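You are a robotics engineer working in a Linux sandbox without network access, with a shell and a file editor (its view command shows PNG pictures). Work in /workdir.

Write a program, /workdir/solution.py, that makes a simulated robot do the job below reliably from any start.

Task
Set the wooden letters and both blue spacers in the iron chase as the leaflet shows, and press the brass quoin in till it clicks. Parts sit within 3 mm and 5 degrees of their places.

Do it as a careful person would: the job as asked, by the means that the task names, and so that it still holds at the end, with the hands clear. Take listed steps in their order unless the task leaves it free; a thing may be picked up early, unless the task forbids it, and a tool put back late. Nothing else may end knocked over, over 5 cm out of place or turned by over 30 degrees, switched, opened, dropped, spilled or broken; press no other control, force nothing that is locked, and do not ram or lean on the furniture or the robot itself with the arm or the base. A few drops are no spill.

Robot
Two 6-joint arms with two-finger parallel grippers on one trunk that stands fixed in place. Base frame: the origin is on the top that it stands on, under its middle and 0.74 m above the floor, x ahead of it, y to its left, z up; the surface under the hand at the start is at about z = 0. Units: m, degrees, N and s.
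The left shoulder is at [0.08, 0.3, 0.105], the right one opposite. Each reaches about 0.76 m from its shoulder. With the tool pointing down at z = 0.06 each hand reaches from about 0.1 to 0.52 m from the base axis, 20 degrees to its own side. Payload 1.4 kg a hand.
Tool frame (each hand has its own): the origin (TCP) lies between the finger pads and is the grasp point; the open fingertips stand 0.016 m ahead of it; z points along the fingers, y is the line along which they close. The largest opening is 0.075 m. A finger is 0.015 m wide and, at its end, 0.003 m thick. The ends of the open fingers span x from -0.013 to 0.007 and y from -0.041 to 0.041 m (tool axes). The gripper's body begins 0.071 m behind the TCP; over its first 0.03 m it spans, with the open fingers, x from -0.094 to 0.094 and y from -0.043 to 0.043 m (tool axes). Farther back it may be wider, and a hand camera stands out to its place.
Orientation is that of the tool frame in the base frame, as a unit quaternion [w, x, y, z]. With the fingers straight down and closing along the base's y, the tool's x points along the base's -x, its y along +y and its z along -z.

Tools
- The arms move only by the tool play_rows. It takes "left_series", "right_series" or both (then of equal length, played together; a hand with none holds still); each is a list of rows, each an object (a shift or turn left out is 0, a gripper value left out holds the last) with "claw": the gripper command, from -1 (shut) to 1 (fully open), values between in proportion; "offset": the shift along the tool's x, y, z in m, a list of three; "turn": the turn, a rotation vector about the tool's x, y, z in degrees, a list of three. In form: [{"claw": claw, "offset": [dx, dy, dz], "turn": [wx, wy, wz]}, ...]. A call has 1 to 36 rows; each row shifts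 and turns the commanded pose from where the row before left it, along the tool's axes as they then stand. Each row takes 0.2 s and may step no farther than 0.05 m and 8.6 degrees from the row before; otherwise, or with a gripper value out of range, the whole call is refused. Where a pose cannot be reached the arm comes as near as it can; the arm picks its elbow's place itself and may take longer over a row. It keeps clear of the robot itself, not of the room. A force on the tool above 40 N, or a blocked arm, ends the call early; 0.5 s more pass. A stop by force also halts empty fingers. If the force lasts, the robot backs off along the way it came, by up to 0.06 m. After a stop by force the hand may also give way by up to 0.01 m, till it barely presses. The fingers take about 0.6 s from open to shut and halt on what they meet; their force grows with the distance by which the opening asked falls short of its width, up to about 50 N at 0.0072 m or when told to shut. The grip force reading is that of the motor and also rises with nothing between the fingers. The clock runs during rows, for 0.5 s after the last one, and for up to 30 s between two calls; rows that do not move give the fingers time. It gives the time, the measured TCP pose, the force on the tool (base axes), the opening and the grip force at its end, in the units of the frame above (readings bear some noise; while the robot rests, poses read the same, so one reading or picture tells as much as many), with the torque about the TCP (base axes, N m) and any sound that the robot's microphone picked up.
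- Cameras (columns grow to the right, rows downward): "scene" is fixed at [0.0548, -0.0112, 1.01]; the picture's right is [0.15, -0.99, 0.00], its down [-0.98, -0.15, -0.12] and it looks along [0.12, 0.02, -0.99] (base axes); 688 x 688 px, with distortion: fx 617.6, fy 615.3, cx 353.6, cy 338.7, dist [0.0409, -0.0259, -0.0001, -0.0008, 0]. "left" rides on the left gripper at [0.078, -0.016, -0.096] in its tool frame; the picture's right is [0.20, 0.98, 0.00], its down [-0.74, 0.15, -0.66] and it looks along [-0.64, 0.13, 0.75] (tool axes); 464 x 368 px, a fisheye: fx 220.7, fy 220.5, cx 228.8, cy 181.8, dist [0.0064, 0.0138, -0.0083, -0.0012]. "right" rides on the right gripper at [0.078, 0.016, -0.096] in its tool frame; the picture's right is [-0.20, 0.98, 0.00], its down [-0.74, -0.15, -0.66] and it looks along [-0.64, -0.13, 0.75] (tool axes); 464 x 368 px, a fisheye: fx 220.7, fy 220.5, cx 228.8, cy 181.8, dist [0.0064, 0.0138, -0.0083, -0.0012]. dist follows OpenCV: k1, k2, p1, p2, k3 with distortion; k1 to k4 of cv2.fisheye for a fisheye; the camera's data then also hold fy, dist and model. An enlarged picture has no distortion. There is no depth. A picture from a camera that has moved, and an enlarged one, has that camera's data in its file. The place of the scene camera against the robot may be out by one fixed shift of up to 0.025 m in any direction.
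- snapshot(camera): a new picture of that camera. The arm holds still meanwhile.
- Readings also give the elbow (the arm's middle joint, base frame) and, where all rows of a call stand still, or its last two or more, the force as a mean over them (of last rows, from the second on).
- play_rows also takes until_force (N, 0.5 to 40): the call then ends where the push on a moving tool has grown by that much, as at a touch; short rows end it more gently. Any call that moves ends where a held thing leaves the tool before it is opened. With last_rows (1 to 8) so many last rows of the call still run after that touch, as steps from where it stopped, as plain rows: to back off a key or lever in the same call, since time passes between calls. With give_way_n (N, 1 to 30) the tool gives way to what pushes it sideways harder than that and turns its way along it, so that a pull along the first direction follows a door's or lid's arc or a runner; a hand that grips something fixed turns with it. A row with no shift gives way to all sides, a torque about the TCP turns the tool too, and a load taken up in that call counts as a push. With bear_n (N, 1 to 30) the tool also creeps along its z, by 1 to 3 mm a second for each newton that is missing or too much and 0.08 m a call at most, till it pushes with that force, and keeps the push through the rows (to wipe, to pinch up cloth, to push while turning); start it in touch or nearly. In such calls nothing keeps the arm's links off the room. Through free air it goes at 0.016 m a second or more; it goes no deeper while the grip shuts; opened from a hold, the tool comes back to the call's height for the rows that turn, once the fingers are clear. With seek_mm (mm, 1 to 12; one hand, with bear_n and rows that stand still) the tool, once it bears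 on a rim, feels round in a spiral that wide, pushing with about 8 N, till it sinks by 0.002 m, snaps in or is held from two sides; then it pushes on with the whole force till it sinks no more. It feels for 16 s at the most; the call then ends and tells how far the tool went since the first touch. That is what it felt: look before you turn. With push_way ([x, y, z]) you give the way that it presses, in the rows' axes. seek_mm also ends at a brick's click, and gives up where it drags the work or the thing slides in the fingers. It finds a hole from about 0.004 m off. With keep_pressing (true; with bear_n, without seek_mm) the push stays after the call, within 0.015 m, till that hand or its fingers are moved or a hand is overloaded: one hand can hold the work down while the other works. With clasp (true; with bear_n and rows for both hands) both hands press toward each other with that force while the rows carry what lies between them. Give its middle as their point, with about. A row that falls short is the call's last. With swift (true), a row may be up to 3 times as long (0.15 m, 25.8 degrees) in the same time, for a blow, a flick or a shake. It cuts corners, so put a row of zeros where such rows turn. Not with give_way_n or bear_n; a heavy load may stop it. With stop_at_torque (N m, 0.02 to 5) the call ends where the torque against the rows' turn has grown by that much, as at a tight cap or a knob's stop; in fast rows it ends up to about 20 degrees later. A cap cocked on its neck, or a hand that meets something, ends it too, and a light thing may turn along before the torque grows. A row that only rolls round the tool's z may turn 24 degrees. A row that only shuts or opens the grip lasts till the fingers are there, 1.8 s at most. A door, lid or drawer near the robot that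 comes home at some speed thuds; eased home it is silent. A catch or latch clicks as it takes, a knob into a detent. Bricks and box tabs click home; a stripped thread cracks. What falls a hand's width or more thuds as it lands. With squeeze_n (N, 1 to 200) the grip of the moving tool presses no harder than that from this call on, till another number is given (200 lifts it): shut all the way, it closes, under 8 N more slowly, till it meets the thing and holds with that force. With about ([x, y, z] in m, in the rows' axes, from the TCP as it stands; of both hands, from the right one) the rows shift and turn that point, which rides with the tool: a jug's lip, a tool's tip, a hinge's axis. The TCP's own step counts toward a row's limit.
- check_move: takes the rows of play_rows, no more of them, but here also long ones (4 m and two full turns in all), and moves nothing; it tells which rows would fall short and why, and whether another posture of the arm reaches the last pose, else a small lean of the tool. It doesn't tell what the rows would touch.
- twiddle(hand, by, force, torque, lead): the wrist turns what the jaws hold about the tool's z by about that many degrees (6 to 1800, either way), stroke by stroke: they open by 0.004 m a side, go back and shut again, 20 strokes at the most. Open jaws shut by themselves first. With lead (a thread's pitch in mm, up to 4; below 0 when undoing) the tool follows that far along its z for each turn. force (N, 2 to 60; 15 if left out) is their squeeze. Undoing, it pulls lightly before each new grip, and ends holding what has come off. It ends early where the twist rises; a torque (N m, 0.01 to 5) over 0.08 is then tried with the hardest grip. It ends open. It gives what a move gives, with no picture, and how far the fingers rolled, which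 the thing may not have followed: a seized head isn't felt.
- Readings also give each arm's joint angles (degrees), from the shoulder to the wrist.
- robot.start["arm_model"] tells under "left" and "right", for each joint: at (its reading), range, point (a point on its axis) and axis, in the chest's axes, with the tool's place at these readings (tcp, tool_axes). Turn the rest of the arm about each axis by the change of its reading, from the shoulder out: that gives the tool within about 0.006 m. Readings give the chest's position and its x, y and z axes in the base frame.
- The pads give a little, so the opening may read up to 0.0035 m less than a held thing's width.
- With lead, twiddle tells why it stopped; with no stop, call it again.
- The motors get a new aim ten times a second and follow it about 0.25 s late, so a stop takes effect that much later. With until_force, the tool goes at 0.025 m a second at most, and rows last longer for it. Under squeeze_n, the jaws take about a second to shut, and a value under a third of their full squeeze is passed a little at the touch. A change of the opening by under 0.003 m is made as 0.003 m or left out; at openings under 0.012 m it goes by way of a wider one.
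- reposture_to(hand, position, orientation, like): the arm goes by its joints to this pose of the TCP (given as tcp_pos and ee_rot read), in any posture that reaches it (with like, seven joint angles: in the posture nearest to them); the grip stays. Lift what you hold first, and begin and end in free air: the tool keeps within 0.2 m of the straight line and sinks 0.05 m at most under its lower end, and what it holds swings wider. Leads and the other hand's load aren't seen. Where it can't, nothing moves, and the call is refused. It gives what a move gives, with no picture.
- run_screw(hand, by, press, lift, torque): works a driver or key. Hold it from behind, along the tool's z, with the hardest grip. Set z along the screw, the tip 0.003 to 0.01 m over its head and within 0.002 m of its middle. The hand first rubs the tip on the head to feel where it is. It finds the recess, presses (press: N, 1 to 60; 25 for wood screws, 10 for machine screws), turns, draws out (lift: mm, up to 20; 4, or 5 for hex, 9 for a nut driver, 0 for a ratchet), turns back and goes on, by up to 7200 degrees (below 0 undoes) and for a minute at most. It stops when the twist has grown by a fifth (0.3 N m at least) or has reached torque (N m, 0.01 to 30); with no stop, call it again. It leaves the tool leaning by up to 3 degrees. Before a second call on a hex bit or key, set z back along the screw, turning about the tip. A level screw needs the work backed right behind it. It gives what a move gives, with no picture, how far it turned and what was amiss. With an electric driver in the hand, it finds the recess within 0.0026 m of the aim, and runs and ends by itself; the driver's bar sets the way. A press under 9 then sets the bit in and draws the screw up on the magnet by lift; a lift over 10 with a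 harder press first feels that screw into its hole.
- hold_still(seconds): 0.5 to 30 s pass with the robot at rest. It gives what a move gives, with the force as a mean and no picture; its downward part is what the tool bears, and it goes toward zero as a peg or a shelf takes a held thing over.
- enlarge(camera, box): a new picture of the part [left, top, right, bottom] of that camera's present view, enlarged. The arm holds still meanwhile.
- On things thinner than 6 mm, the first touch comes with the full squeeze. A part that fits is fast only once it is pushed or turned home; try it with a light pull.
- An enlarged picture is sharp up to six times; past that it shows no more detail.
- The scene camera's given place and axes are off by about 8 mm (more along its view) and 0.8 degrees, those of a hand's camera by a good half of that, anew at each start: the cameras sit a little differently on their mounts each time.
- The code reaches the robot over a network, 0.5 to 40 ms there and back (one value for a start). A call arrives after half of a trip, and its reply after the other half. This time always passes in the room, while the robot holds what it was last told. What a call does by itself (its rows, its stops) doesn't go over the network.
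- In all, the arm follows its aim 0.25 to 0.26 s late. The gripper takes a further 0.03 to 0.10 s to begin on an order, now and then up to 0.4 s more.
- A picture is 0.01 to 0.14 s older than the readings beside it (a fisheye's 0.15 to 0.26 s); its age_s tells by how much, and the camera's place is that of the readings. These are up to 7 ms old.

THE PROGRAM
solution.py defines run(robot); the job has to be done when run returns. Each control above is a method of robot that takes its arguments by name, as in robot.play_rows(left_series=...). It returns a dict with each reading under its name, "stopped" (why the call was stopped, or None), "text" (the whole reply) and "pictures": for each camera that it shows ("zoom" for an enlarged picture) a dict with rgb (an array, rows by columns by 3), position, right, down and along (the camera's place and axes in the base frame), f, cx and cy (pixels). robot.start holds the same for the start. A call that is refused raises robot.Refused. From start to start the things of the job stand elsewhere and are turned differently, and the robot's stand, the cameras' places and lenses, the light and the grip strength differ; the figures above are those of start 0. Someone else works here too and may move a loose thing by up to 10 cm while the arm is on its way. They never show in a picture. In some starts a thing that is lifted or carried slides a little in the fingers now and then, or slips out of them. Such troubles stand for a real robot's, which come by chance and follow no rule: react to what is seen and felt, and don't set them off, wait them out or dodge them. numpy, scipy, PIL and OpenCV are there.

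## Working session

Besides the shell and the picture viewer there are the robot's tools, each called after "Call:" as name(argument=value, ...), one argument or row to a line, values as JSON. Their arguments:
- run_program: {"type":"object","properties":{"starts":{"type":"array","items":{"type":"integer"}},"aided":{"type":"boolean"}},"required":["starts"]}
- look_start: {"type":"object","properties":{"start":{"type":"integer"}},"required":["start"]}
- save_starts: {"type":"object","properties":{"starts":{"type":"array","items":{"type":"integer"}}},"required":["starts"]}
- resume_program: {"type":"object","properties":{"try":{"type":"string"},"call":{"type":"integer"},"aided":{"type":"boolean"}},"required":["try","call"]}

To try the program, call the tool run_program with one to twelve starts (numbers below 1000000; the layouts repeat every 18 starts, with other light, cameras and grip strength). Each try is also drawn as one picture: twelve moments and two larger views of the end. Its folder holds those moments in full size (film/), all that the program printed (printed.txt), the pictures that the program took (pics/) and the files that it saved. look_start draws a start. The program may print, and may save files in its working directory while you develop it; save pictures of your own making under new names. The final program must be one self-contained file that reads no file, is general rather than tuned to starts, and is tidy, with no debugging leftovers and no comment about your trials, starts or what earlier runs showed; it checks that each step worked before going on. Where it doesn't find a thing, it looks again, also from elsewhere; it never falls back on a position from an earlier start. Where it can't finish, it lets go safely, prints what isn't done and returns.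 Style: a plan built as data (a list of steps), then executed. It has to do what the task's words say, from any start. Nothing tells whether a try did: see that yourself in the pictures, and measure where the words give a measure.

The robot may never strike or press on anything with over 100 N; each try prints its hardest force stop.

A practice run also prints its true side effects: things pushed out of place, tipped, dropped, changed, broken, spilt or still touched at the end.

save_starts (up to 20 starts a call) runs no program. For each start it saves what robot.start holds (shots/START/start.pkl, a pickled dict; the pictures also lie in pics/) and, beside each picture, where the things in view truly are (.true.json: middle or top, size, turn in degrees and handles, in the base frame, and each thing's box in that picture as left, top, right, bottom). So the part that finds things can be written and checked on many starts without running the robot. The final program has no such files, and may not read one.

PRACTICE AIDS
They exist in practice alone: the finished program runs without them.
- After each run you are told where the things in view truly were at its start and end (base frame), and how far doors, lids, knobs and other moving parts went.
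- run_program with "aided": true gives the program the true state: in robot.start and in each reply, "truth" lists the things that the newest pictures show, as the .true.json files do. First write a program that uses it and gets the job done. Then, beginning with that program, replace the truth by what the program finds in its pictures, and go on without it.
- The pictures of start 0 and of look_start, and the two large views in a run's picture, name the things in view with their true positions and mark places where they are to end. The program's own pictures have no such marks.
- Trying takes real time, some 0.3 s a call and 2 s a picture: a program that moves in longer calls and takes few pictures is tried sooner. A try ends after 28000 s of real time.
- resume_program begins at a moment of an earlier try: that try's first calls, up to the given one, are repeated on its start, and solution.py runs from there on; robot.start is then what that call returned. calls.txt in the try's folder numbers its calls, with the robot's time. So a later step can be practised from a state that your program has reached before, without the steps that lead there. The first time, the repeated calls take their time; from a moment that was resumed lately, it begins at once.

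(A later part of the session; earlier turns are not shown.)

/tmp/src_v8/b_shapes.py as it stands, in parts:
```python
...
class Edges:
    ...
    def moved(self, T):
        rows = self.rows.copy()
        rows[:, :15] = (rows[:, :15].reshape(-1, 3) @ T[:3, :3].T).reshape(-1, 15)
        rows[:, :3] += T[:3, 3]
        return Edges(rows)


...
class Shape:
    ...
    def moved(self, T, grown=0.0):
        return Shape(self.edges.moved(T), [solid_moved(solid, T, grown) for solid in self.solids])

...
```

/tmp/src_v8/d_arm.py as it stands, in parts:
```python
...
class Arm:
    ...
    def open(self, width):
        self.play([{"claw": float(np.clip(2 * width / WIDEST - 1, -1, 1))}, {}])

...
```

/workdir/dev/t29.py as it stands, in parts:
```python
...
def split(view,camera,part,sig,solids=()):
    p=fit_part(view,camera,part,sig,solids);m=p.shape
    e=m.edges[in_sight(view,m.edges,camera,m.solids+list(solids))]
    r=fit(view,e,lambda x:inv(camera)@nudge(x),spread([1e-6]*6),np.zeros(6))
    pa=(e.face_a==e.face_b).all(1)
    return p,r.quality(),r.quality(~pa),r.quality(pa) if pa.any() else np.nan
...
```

```bash
cd /workdir && cat src/g_job.py
```

```text
# ------------------------------------------------------------------ the job

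CRUISE = 0.073          # on the way, the TCP is this high at least
CLEAR = 0.045           # and so is every bit of the hand and its load
SLOW = 0.012            # metres a row, near things
HOVER = RIM - FLOOR + 3 * MM
HARDEST_PRESS = 34      # newtons
ASIDE = READY + [20 * DEG, 0, 0, 0, 0, 0]
HIDING_PLACES = [(x, side * y) for x, y in [(0.22, 0.42), (0.38, 0.4), (0.4, 0.15), (0.15, 0.12)] for side in (-1, 1)]


def gripped(part, tool):
    """The part in the tool frame, as the shut fingers turn it flat to their pads and centre it."""
    part = Part(part.kind, inv(tool) @ part.pose).squared(np.eye(3)[1])
    return Part(part.kind, pose((0, -part.corners[:, 1].mean(), 0)) @ part.pose)


def backed_off(tool, by):
    """The pose lifted along the planes of the finger pads."""
    return pose((UP - tool[:3, 1] * tool[2, 1]) * by) @ tool


def aloft(arm, tool):
    """The pose raised so that it passes over everything on the table."""
    return raised(tool, max(CRUISE - tool[2, 3], CLEAR - apply(tool, arm.outline)[:, 2].min(), 0))


class Compositor:
    def __init__(self, robot):
        self.robot = robot
        self.arms = [Arm(robot, side) for side in ("left", "right")]
        self.bench = Bench(robot)
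        self.planner = Planner(self.bench, self.arms)
        self.locked = False

    # getting about

    def rise(self, arm):
        if arm.aim is None:
            arm.take_aim()
        above = aloft(arm, arm.tool)
        if above[2, 3] > arm.tool[2, 3] + 5 * MM:
            arm.go(above, 0.02)

    def head_for(self, arm, q):
        """Goes up and out of its parking place. Gives the route on to the joints q, and whether it is barred."""
        self.rise(arm)
        for stop in [*arm.way_out[:-1], ASIDE] if arm.parked else []:
            arm.glide(stop)
        return self.planner.route(arm, q) if self.bench.surveyed else ([], False)

    def travel(self, arm, goal):
        """Goes to above the goal, once the other arm is out of the way."""
        self.park(self.arms[arm is self.arms[0]])
        above = aloft(arm, goal)
        stops, barred = self.head_for(arm, arm.solve(above)[0])
        if barred:
            raise Barred(f"the {arm.side} arm has no free way")
        for stop in stops:
            arm.glide(stop)
        arm.go(above)

    def park(self, arm):
        if not arm.parked:
            folded = np.r_[min(arm.links[0], ASIDE[0]), READY[1:]]
            for stop in *self.head_for(arm, folded)[0], folded, *arm.way_out:
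                arm.glide(stop)

    def settle(self, arm, goal, measure, slack):
        """Brings the hand to a goal that is measured anew after each move. The slack is along the tool's axes."""
        for _ in range(4):
            arm.go(goal(), SLOW)
            measure()
            miss = np.max(np.abs(gap(np.eye(4), inv(goal()) @ arm.tool)) / slack)
            if miss < 1:
                break
        if miss > 2.5:
            raise Trouble(f"the {arm.side} hand did not get to its place")

    # looking

    def see(self, arm, part):
        """Measures the hand and a part that stands on the bench against each other."""
        things = self.bench.things
        seen = fit_part(part, ON_TABLE, arm.look(things).behind(t for t in things if t is not part))
        if seen.match < 0.3:
            self.bench.loose.remove(part)
            self.bench.doubted.append(part.centre)
            raise Trouble(f"the {part.kind} is not where it was")
        part.pose = seen.pose

    def see_held(self, arm):
        """Measures where the hand is, and whether the part has slid in its fingers. Gives the part's pose.
        Distance from the camera is seen poorly, so only a slide that shows in the picture is believed,
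        and one across the fingers, or a turn, only where the part's top faces the hand."""
        view, held = arm.look(self.bench.things).view, arm.held
        if arm.opening < 5 * MM:
            raise Trouble(f"the {held.kind} has slipped out of the fingers")
        fingers = [solid_moved(solid, np.eye(4), 0.5 * MM) for solid in gripper_shape(arm.opening).solids]
        shot = Shot(view, arm.mount, fingers).behind(Part(t.kind, inv(arm.tool) @ t.pose) for t in self.bench.things)
        seen = fit_part(held, [0, 0, 4 * MM, 0, 0, 0], shot)
        if seen.match < 0.5 or norm(seen.centre - held.centre) > 5 * MM:
            facing = held.pose[2, 2] < -0.85
            freer = fit_part(held, [facing * 2 * MM, 0, 3 * MM, 0, facing * 4 * DEG, 0], shot)
            seen = max(seen, freer, key=lambda part: part.match)
        if seen.match < 0.3:
            raise Trouble(f"the {held.kind} has shifted in the fingers")
        if norm(shot.pixels(seen.corners) - shot.pixels(held.corners), axis=1).mean() > 2.8:
            arm.held = seen
        return arm.tool @ arm.held.pose

    def look_at(self, place, yaw):
        """A picture of a place from a hand that stands a little off it; none if no hand can get there."""
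        way = self.planner.best_pose([flat(*place[:2], yaw, 0.085) @ pose((-0.04, 0, 0)) @ DOWN], WIDEST)
        if way:
            arm, tool = way
            arm.open(WIDEST)
            with suppress(Barred):
                self.travel(arm, tool)
                return [arm.look(self.bench.things)]
        return []

    def inspect(self):
        """Looks at the odd patches from all sides."""
        bench = self.bench
        for shot, guesses in bench.odd:
            best = max(guesses, key=rating)
            if bench.lacks(best.kind):
                x, y, _ = min(best.pose[:3, :3].T, key=lambda axis: abs(axis[2]))
                shots = [shot.behind(bench.things) for yaw in np.arctan2(y, x) + YAWS[::3]
                         for shot in self.look_at(best.centre, yaw)]
                bench.examine(guesses, [shot, *shots])

    def search(self):
        """Clears up odd patches, and seeks a missing part where the scene camera can't see."""
        self.inspect()
        for place in HIDING_PLACES:
            for shot in self.look_at(place, np.sign(place[1]) * 45 * DEG) if self.bench.next_is_missing else []:
                self.bench.scan(TopView(shot), lambda _: shot)
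                self.inspect()
        self.bench.map_clutter()

    # handling parts

    def take(self, move):
        arm, part, grip = move.arm, move.part, move.grip
        arm.open(grip.opening)
        self.travel(arm, part.pose @ grip.tool)
        self.see(arm, part)
        spare = (grip.opening - grip.span) / 2
        for height, slack in (16 * MM, [3 * MM, spare / 2, 5 * MM]), (0, [2 * MM, spare / 2, 1.7 * MM]):
            self.settle(arm, lambda: backed_off(part.pose @ grip.tool, height), partial(self.see, arm, part),
                        np.r_[slack, [3 * DEG] * 3])
        arm.open(0)
        self.bench.loose.remove(part)
        if not grip.width - 4.5 * MM < arm.opening < grip.span + 2 * MM:
            arm.open(grip.opening)
            self.bench.doubted.append(part.centre)
            raise Trouble(f"the fingers did not close on the {part.kind}")
        arm.held = gripped(part, arm.tool)
        self.rise(arm)
        self.see_held(arm)

    def tool_for(self, arm, goal):
        """The tool pose that has the held part at the goal."""
        tool = goal @ inv(arm.held.pose)
        if self.planner.room(apply(tool, gripper_points(arm.opening))) < -3 * MM:
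            raise Trouble(f"the {arm.held.kind} has slid too far in the fingers")
        return tool

    def carry(self, arm, goal, slack):
        """Brings the held part to a pose in free air."""
        self.settle(arm, partial(self.tool_for, arm, goal), partial(self.see_held, arm), slack)

    def lower(self, arm, goal):
        """Brings the held part towards a pose where it may touch things. Gives the pose it has come to."""
        arm.go(self.tool_for(arm, goal), SLOW / 2, touching=True)
        return self.see_held(arm)

    def shove(self, arm, goal):
        """Pushes the held part along the chase, and the row before it, till it stands at the goal."""
        way = -self.bench.chase.pose[:3, 0]
        at = self.lower(arm, pose(way * 1.5 * MM) @ goal)
        for _ in range(4):
            if self.bench.along(at) < self.bench.along(goal) + 0.7 * MM:
                break
            arm.push(way * 2.5 * MM)
            at = self.see_held(arm)

    def release(self, arm, opening):
        arm.go(arm.tool, touching=True)
        arm.held = None
        arm.open(opening)
        self.rise(arm)

    def put_down(self, arm, goal, opening):
        self.travel(arm, goal @ inv(arm.held.pose))
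        self.see_held(arm)
        self.carry(arm, raised(goal, 6 * MM), np.r_[[6 * MM] * 3, [4 * DEG] * 3])
        if self.lower(arm, raised(goal, -MM))[2, 3] > goal[2, 3] + 6 * MM:
            raise Trouble(f"the {arm.held.kind} did not get down to the table")
        self.planner.stops.append((self.planner.stage(Part(arm.held.kind, goal)), goal[:2, 3]))
        self.release(arm, opening)

    def set_in(self, arm, seat, opening):
        """Lowers the held part into the chase and packs it against the row. A part that
        has no room to spare packs the row first, and goes down along its neighbour."""
        bench, kind = self.bench, arm.held.kind
        axis, across = bench.chase.pose[:3, :2].T
        packed = pose(axis * (PLACES[len(bench.row)] - bench.along(seat))) @ seat
        tight = bench.along(seat) + WIDTHS[kind] / 2 > WELL_HALF[0] - 3 * MM
        hand = apply(inv(bench.chase.pose) @ seat @ inv(arm.held.pose), arm.outline)
        if not tight:       # the fingers may be wider than the part
            seat = pose(axis * (bench.row_end() + GAP - hand[hand[:, 2] < FLOOR + BODY + RELIEF, 0].min())) @ seat
        self.travel(arm, seat @ inv(arm.held.pose))
        self.see_held(arm)
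        self.carry(arm, raised(seat, HOVER + 14 * MM), np.r_[2.5 * MM, 3 * MM, 5 * MM, [4 * DEG] * 3])
        for offset in np.array([0, 0, 1.2, -1.2, 0.6, -0.6, 2.4, -2.4]) * MM:
            aside = pose(across * offset)
            self.carry(arm, aside @ raised(seat, HOVER), np.r_[2.5 * MM, 0.8 * MM, 2 * MM, [1.5 * DEG] * 3])
            if tight:
                self.shove(arm, aside @ raised(packed, HOVER))
            if self.lower(arm, aside @ (pose(-axis * MM) @ packed if tight else seat))[2, 3] < RIM - 3 * MM:
                break
        else:
            raise Trouble(f"the {kind} did not go into the chase")
        if not tight:
            self.shove(arm, raised(packed, 0.7 * MM))
        x = bench.along(arm.tool @ arm.held.pose)
        self.release(arm, opening)
        bench.row.append(Part(kind, pose(axis * (x - bench.along(seat))) @ seat))

    def let_go(self, arm):
        """Puts what the hand still holds down on the table, by feel."""
        arm.open(0)
        if arm.opening > 5 * MM:
            tool = self.planner.refuge(arm)
            self.planner.failed.append((arm, tool))
            self.travel(arm, tool)
            arm.go(tool, SLOW, touching=True)
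            self.release(arm, arm.opening + 12 * MM)
        arm.held = None

    # the steps of the plan

    def calibrate(self):
        """Each camera is fitted to its fingers, against another background if need be."""
        for arm in self.arms:
            for swing in 0, -20, -40, -70:
                if not arm.calibrated:
                    if swing:
                        arm.glide(READY + [swing * DEG, 0, 0, 0, 0, 0])
                    arm.calibrate()

    def find_hand(self, arm):
        """Learns where the hand truly is, from three looks at the chase and the parts."""
        side, (x, y) = np.sign(arm.points[0, 1]), self.bench.chase.pose[:2, 3]
        arm.forget()
        for dx, dy, yaw in (-0.02, 0.05, -70), (-0.07, 0.02, 0), (0.04, 0.1, -110):
            self.travel(arm, flat(x + dx, np.clip(side * y + dy, 0, 0.2) * side, side * yaw * DEG, 0.1) @ DOWN)
            arm.look(self.bench.things)

    def fill(self):
        """Brings the next part of the row one move nearer to its place."""
        filled = len(self.bench.row)
        self.search()
        if len(self.bench.row) > filled:
            return
        move = self.planner.next_move()
        tool = move.part.pose @ move.grip.tool
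        try:
            self.take(move)
            tool = move.goal @ move.grip.tool
            (self.set_in if move.into_chase else self.put_down)(move.arm, move.goal, move.grip.opening)
        except Trouble:
            self.planner.failed.append((move.arm, tool))
            raise

    def lock(self):
        """Presses on the quoin with the shut fingertips, ever harder, till it clicks."""
        quoin, tip = self.bench.row[-1], pose(-TIP_CORNERS.mean(0))
        over = apply(quoin.pose, (0, 0, BODY + 8 * MM))
        way = self.planner.best_pose([pose(over, (0, 0, yaw)) @ DOWN @ tip for yaw in YAWS], 0, quoin)
        if not way:
            raise Trouble("no hand can reach the quoin")
        arm, tool = way
        self.planner.failed.append(way)
        arm.open(0)
        self.travel(arm, tool)
        arm.look(self.bench.things)
        for height in 6 * MM, -3 * MM:
            self.settle(arm, lambda: raised(tool, height), partial(arm.look, self.bench.things),
                        np.r_[1.2 * MM, 1.2 * MM, 2 * MM, [2 * DEG] * 3])
        reply = arm.go(raised(tool, -10 * MM), SLOW / 2, touching=True)
        for _ in range(20):
            self.locked = any(sound in reply.get("heard", "") for sound in ("snap", "click"))
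            if self.locked or norm(reply[arm.side + "_contact_force"]) > HARDEST_PRESS:
                break
            reply = arm.push(-3 * MM * UP)
        arm.go(tool, SLOW, touching=True)
        if not self.locked:
            raise Trouble("the quoin did not click")

    def stand_back(self):
        """Sets down what is still held, takes the hands away and looks the bench over."""
        for arm in self.arms:
            if arm.held:
                self.let_go(arm)
        for arm in self.arms:
            self.park(arm)
        if self.bench.chase:
            self.bench.survey()

    def give_up(self):
        """Lowers what is still held straight down till it touches, and leaves it there."""
        for arm in self.arms:
            if arm.held:
                rows = [{"offset": (arm.read[2, :3] * -0.005).tolist()}] * 30
                arm.note(self.robot.play_rows(**{arm.side + "_series": rows}, until_force=12))
                arm.open(arm.opening + 12 * MM)
                arm.take_aim()


@dataclass
class Step:
    name: str
    act: callable
    done: callable
    tries: int


def make_plan(job):
    bench = job.bench
    return [Step("fit the hand cameras", job.calibrate, lambda: all(arm.calibrated for arm in job.arms), 2),
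            Step("find the chase", bench.find_chase, lambda: bench.chase, 3),
            *(Step(f"find the {arm.side} hand", partial(job.find_hand, arm), lambda arm=arm: arm.trust >= 2, 6)
              for arm in job.arms),
            *(Step(f"set the {kind} in place {place}", job.fill, lambda place=place: len(bench.row) >= place, 24)
              for place, kind in enumerate(ROW, 1)),
            Step("press the quoin in", job.lock, lambda: job.locked, 3)]


def run(robot):
    """Always works on the first step that is not done, and looks the bench over after each."""
    def attempt(name, act):
        try:
            act()
        except (Trouble, robot.Refused, ValueError) as trouble:     # a fit to too little raises the last
            print(f"{name}: {trouble}")
            for arm in job.arms:        # a stop of one arm moves the robot's aim for both
                arm.aim = None
            return False
        return True

    job = Compositor(robot)
    plan = make_plan(job)
    while (to_do := [step for step in plan if not step.done()]) and to_do[0].tries and not job.locked:
        to_do[0].tries -= 1
        attempt(to_do[0].name, to_do[0].act)
        if not any(attempt("stand back", job.stand_back) for _ in range(5)):
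            attempt("let go", job.give_up)
            break
    left = [step.name for step in plan if not step.done()]
    print("Not done: " + ", ".join(left) if left else "Done.")
```

```bash
cd /workdir && cat > dev/t77.py <<'EOF'
import sys,glob,json,cv2,numpy as np
def load(f): return dict(json.load(open(f[:-4]+'.json')),rgb=cv2.imread(f),f_=f)
def proj(p,X):
    d=np.array(X)-p['position'];z=d@p['along']
    return p['cx']+p['f']*(d@p['right'])/z,p['cy']+p['f']*(d@p['down'])/z
cases=[('052_start1024',[(0.253,0.225),(0.372,0.062)]),('053_start1032',[(0.399,0.111)]),('053_start1033',[(0.273,-0.299)])]
rows=[]
for d,places in cases:
    fs=sorted(glob.glob(f'runs/{d}/pics/*_scene.png'))
    for pl in places:
        ims=[]
        for f in fs[:14]:
            p=load(f);u,v=map(int,proj(p,(*pl,0.02)))
            im=cv2.copyMakeBorder(p['rgb'],100,100,100,100,0)[v+25:v+175,u+25:u+175]
            im=cv2.resize(im,(130,130));cv2.putText(im,f.split('/')[-1][:3],(2,12),0,0.45,(0,255,255),1);ims.append(im)
        ims+= [np.zeros_like(ims[0])]*(14-len(ims))
        rows.append(np.hstack(ims))
cv2.imwrite('/tmp/moved.png',np.vstack(rows))
EOF
python3 dev/t77.py
```

```text
(no output)
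```

View /tmp/moved.png

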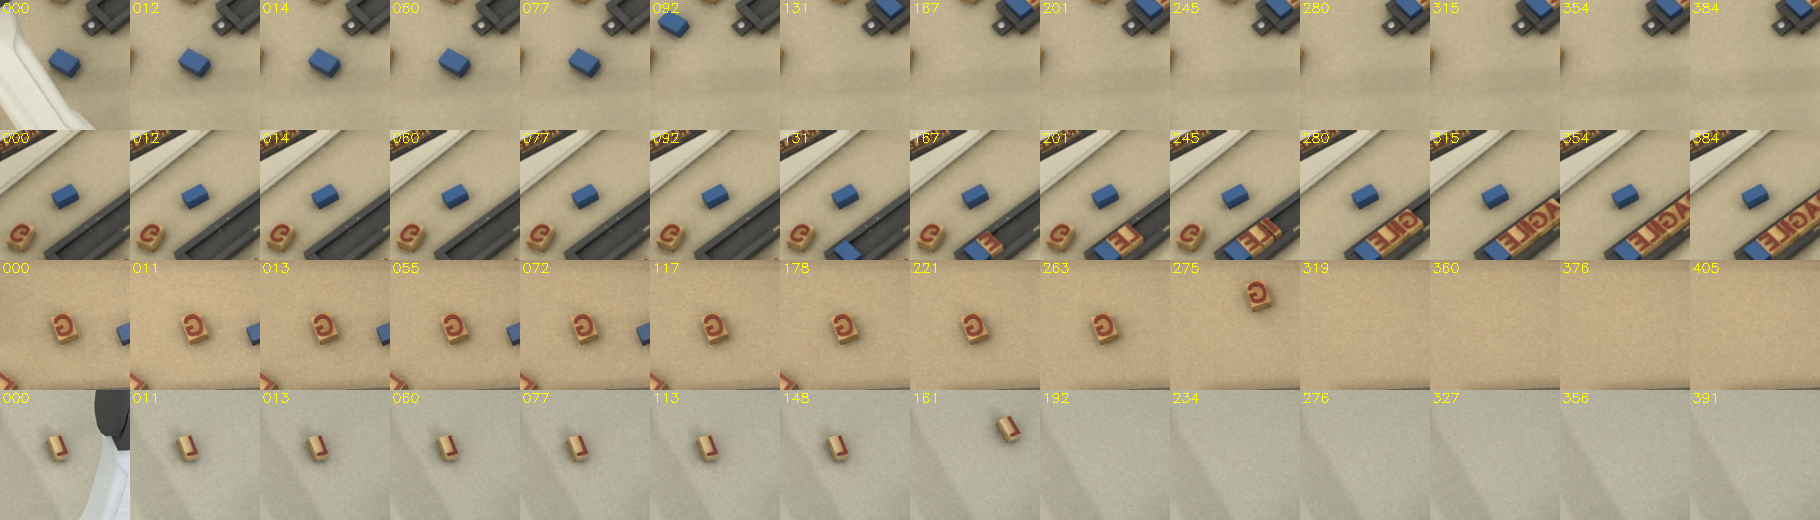

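```bash
cd /workdir && cat > dev/t78.py <<'EOF'
import glob,json,cv2,numpy as np
def load(f): return dict(json.load(open(f[:-4]+'.json')),rgb=cv2.imread(f))
ims=[]
for d,a,b in [('052_start1024',77,92),('053_start1032',263,275),('053_start1033',148,161)]:
    for f in sorted(glob.glob(f'runs/{d}/pics/*_left.png')+glob.glob(f'runs/{d}/pics/*_right.png')):
        n=int(f.split('/')[-1][:3])
        if a<n<b:
            p=load(f);print(d,f.split('/')[-1],np.round(p['position'],3))
            im=cv2.resize(p['rgb'],(348,276));cv2.putText(im,d[-4:]+' '+str(n),(2,16),0,0.6,(0,255,255),2);ims.append(im)
ims+=[np.zeros_like(ims[0])]*(-len(ims)%4)
top=np.vstack([np.hstack(ims[i:i+4]) for i in range(0,len(ims),4)])
cv2.imwrite('/tmp/moved2.png',top)
ims=[]
for d in '052_start1028','052_start1029':
    fs=sorted(glob.glob(f'runs/{d}/pics/*_scene.png'))
    fs=fs[-6:] if d.endswith('28') else fs[4:10]+fs[-6:]
    for f in fs:
        im=cv2.resize(cv2.imread(f)[120:480,130:630],(300,216));cv2.putText(im,d[-4:]+' '+f.split('/')[-1][:3],(2,16),0,0.6,(0,255,255),2);ims.append(im)
cv2.imwrite('/tmp/slips.png',np.vstack([np.hstack(ims[i:i+6]) for i in range(0,len(ims),6)]))
EOF
python3 dev/t78.py
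```

```text
052_start1024 085_left.png [0.209 0.295 0.165]
053_start1032 269_left.png [0.359 0.18  0.169]
053_start1033 155_right.png [ 0.268 -0.4    0.151]
```

View /tmp/moved2.png

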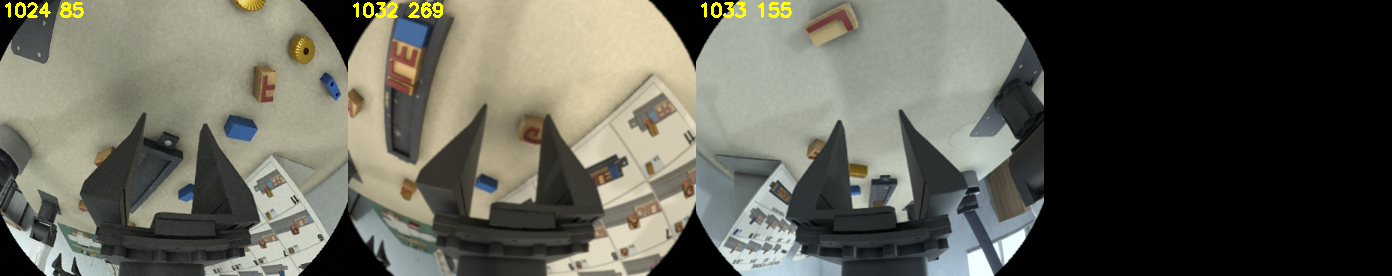

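View /tmp/slips.png

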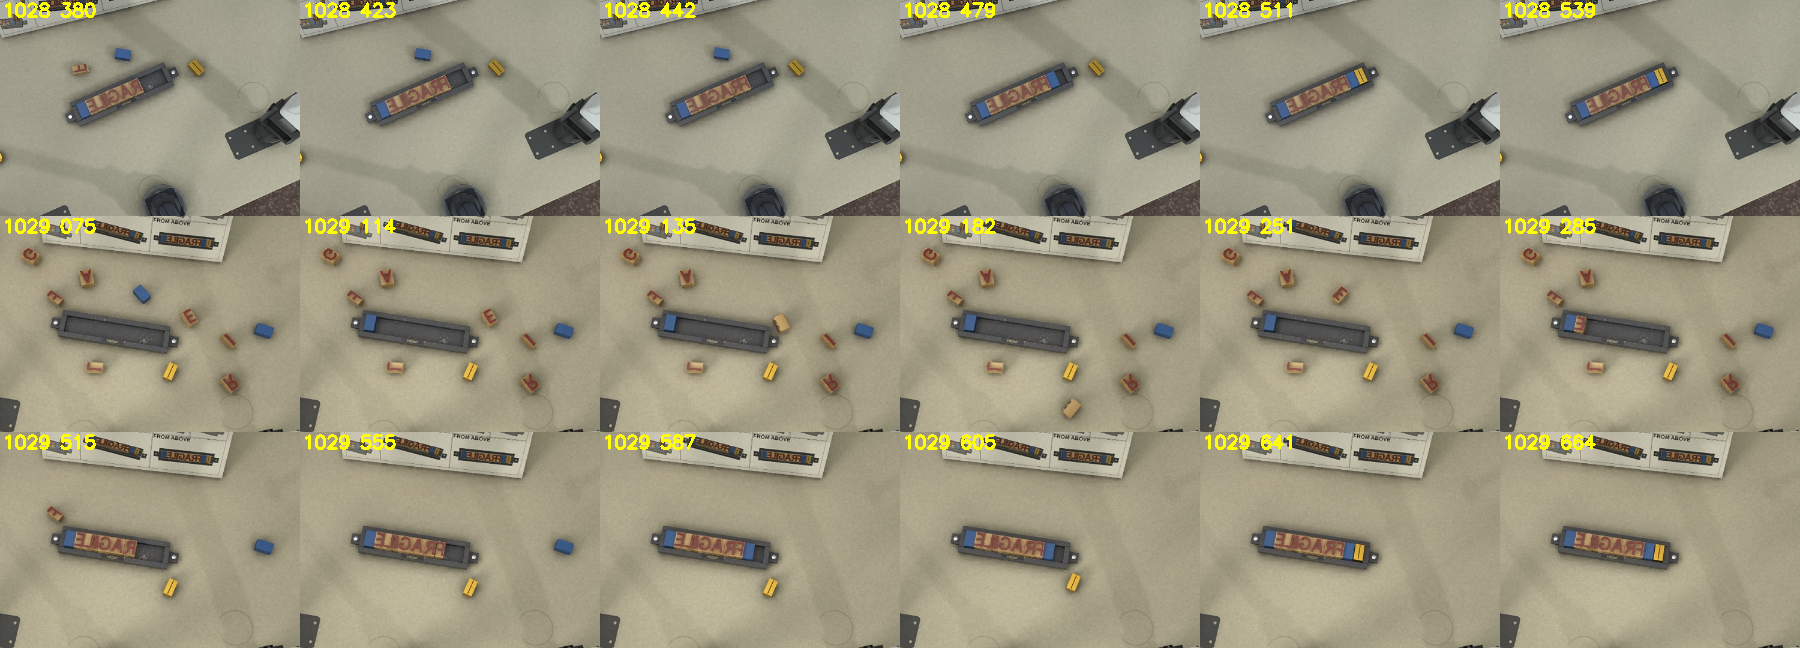

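```bash
cd /workdir && md5sum solution.py runs/052_start1024/solution.py runs/053_start1035/solution.py && grep -nE "(^|[^._a-z])open\(|pickle|truth|imwrite|imread|np\.load|np\.save|time\.sleep|debug|TODO|trial|start [0-9]" solution.py; grep -n "print(" solution.py; grep -nE "^(import|from) " solution.py
```

```text
f35b381bbf8f705bce0615e3b9ebbf25  solution.py
f35b381bbf8f705bce0615e3b9ebbf25  runs/052_start1024/solution.py
f35b381bbf8f705bce0615e3b9ebbf25  runs/053_start1035/solution.py
787:    def open(self, width):
1753:            print(f"{name}: {trouble}")
1768:    print("Not done: " + ", ".join(left) if left else "Done.")
2:from contextlib import suppress
3:from dataclasses import dataclass, replace
4:from functools import cache, partial
5:from itertools import product
7:import cv2
8:import numpy as np
9:from scipy.spatial.transform import Rotation
```

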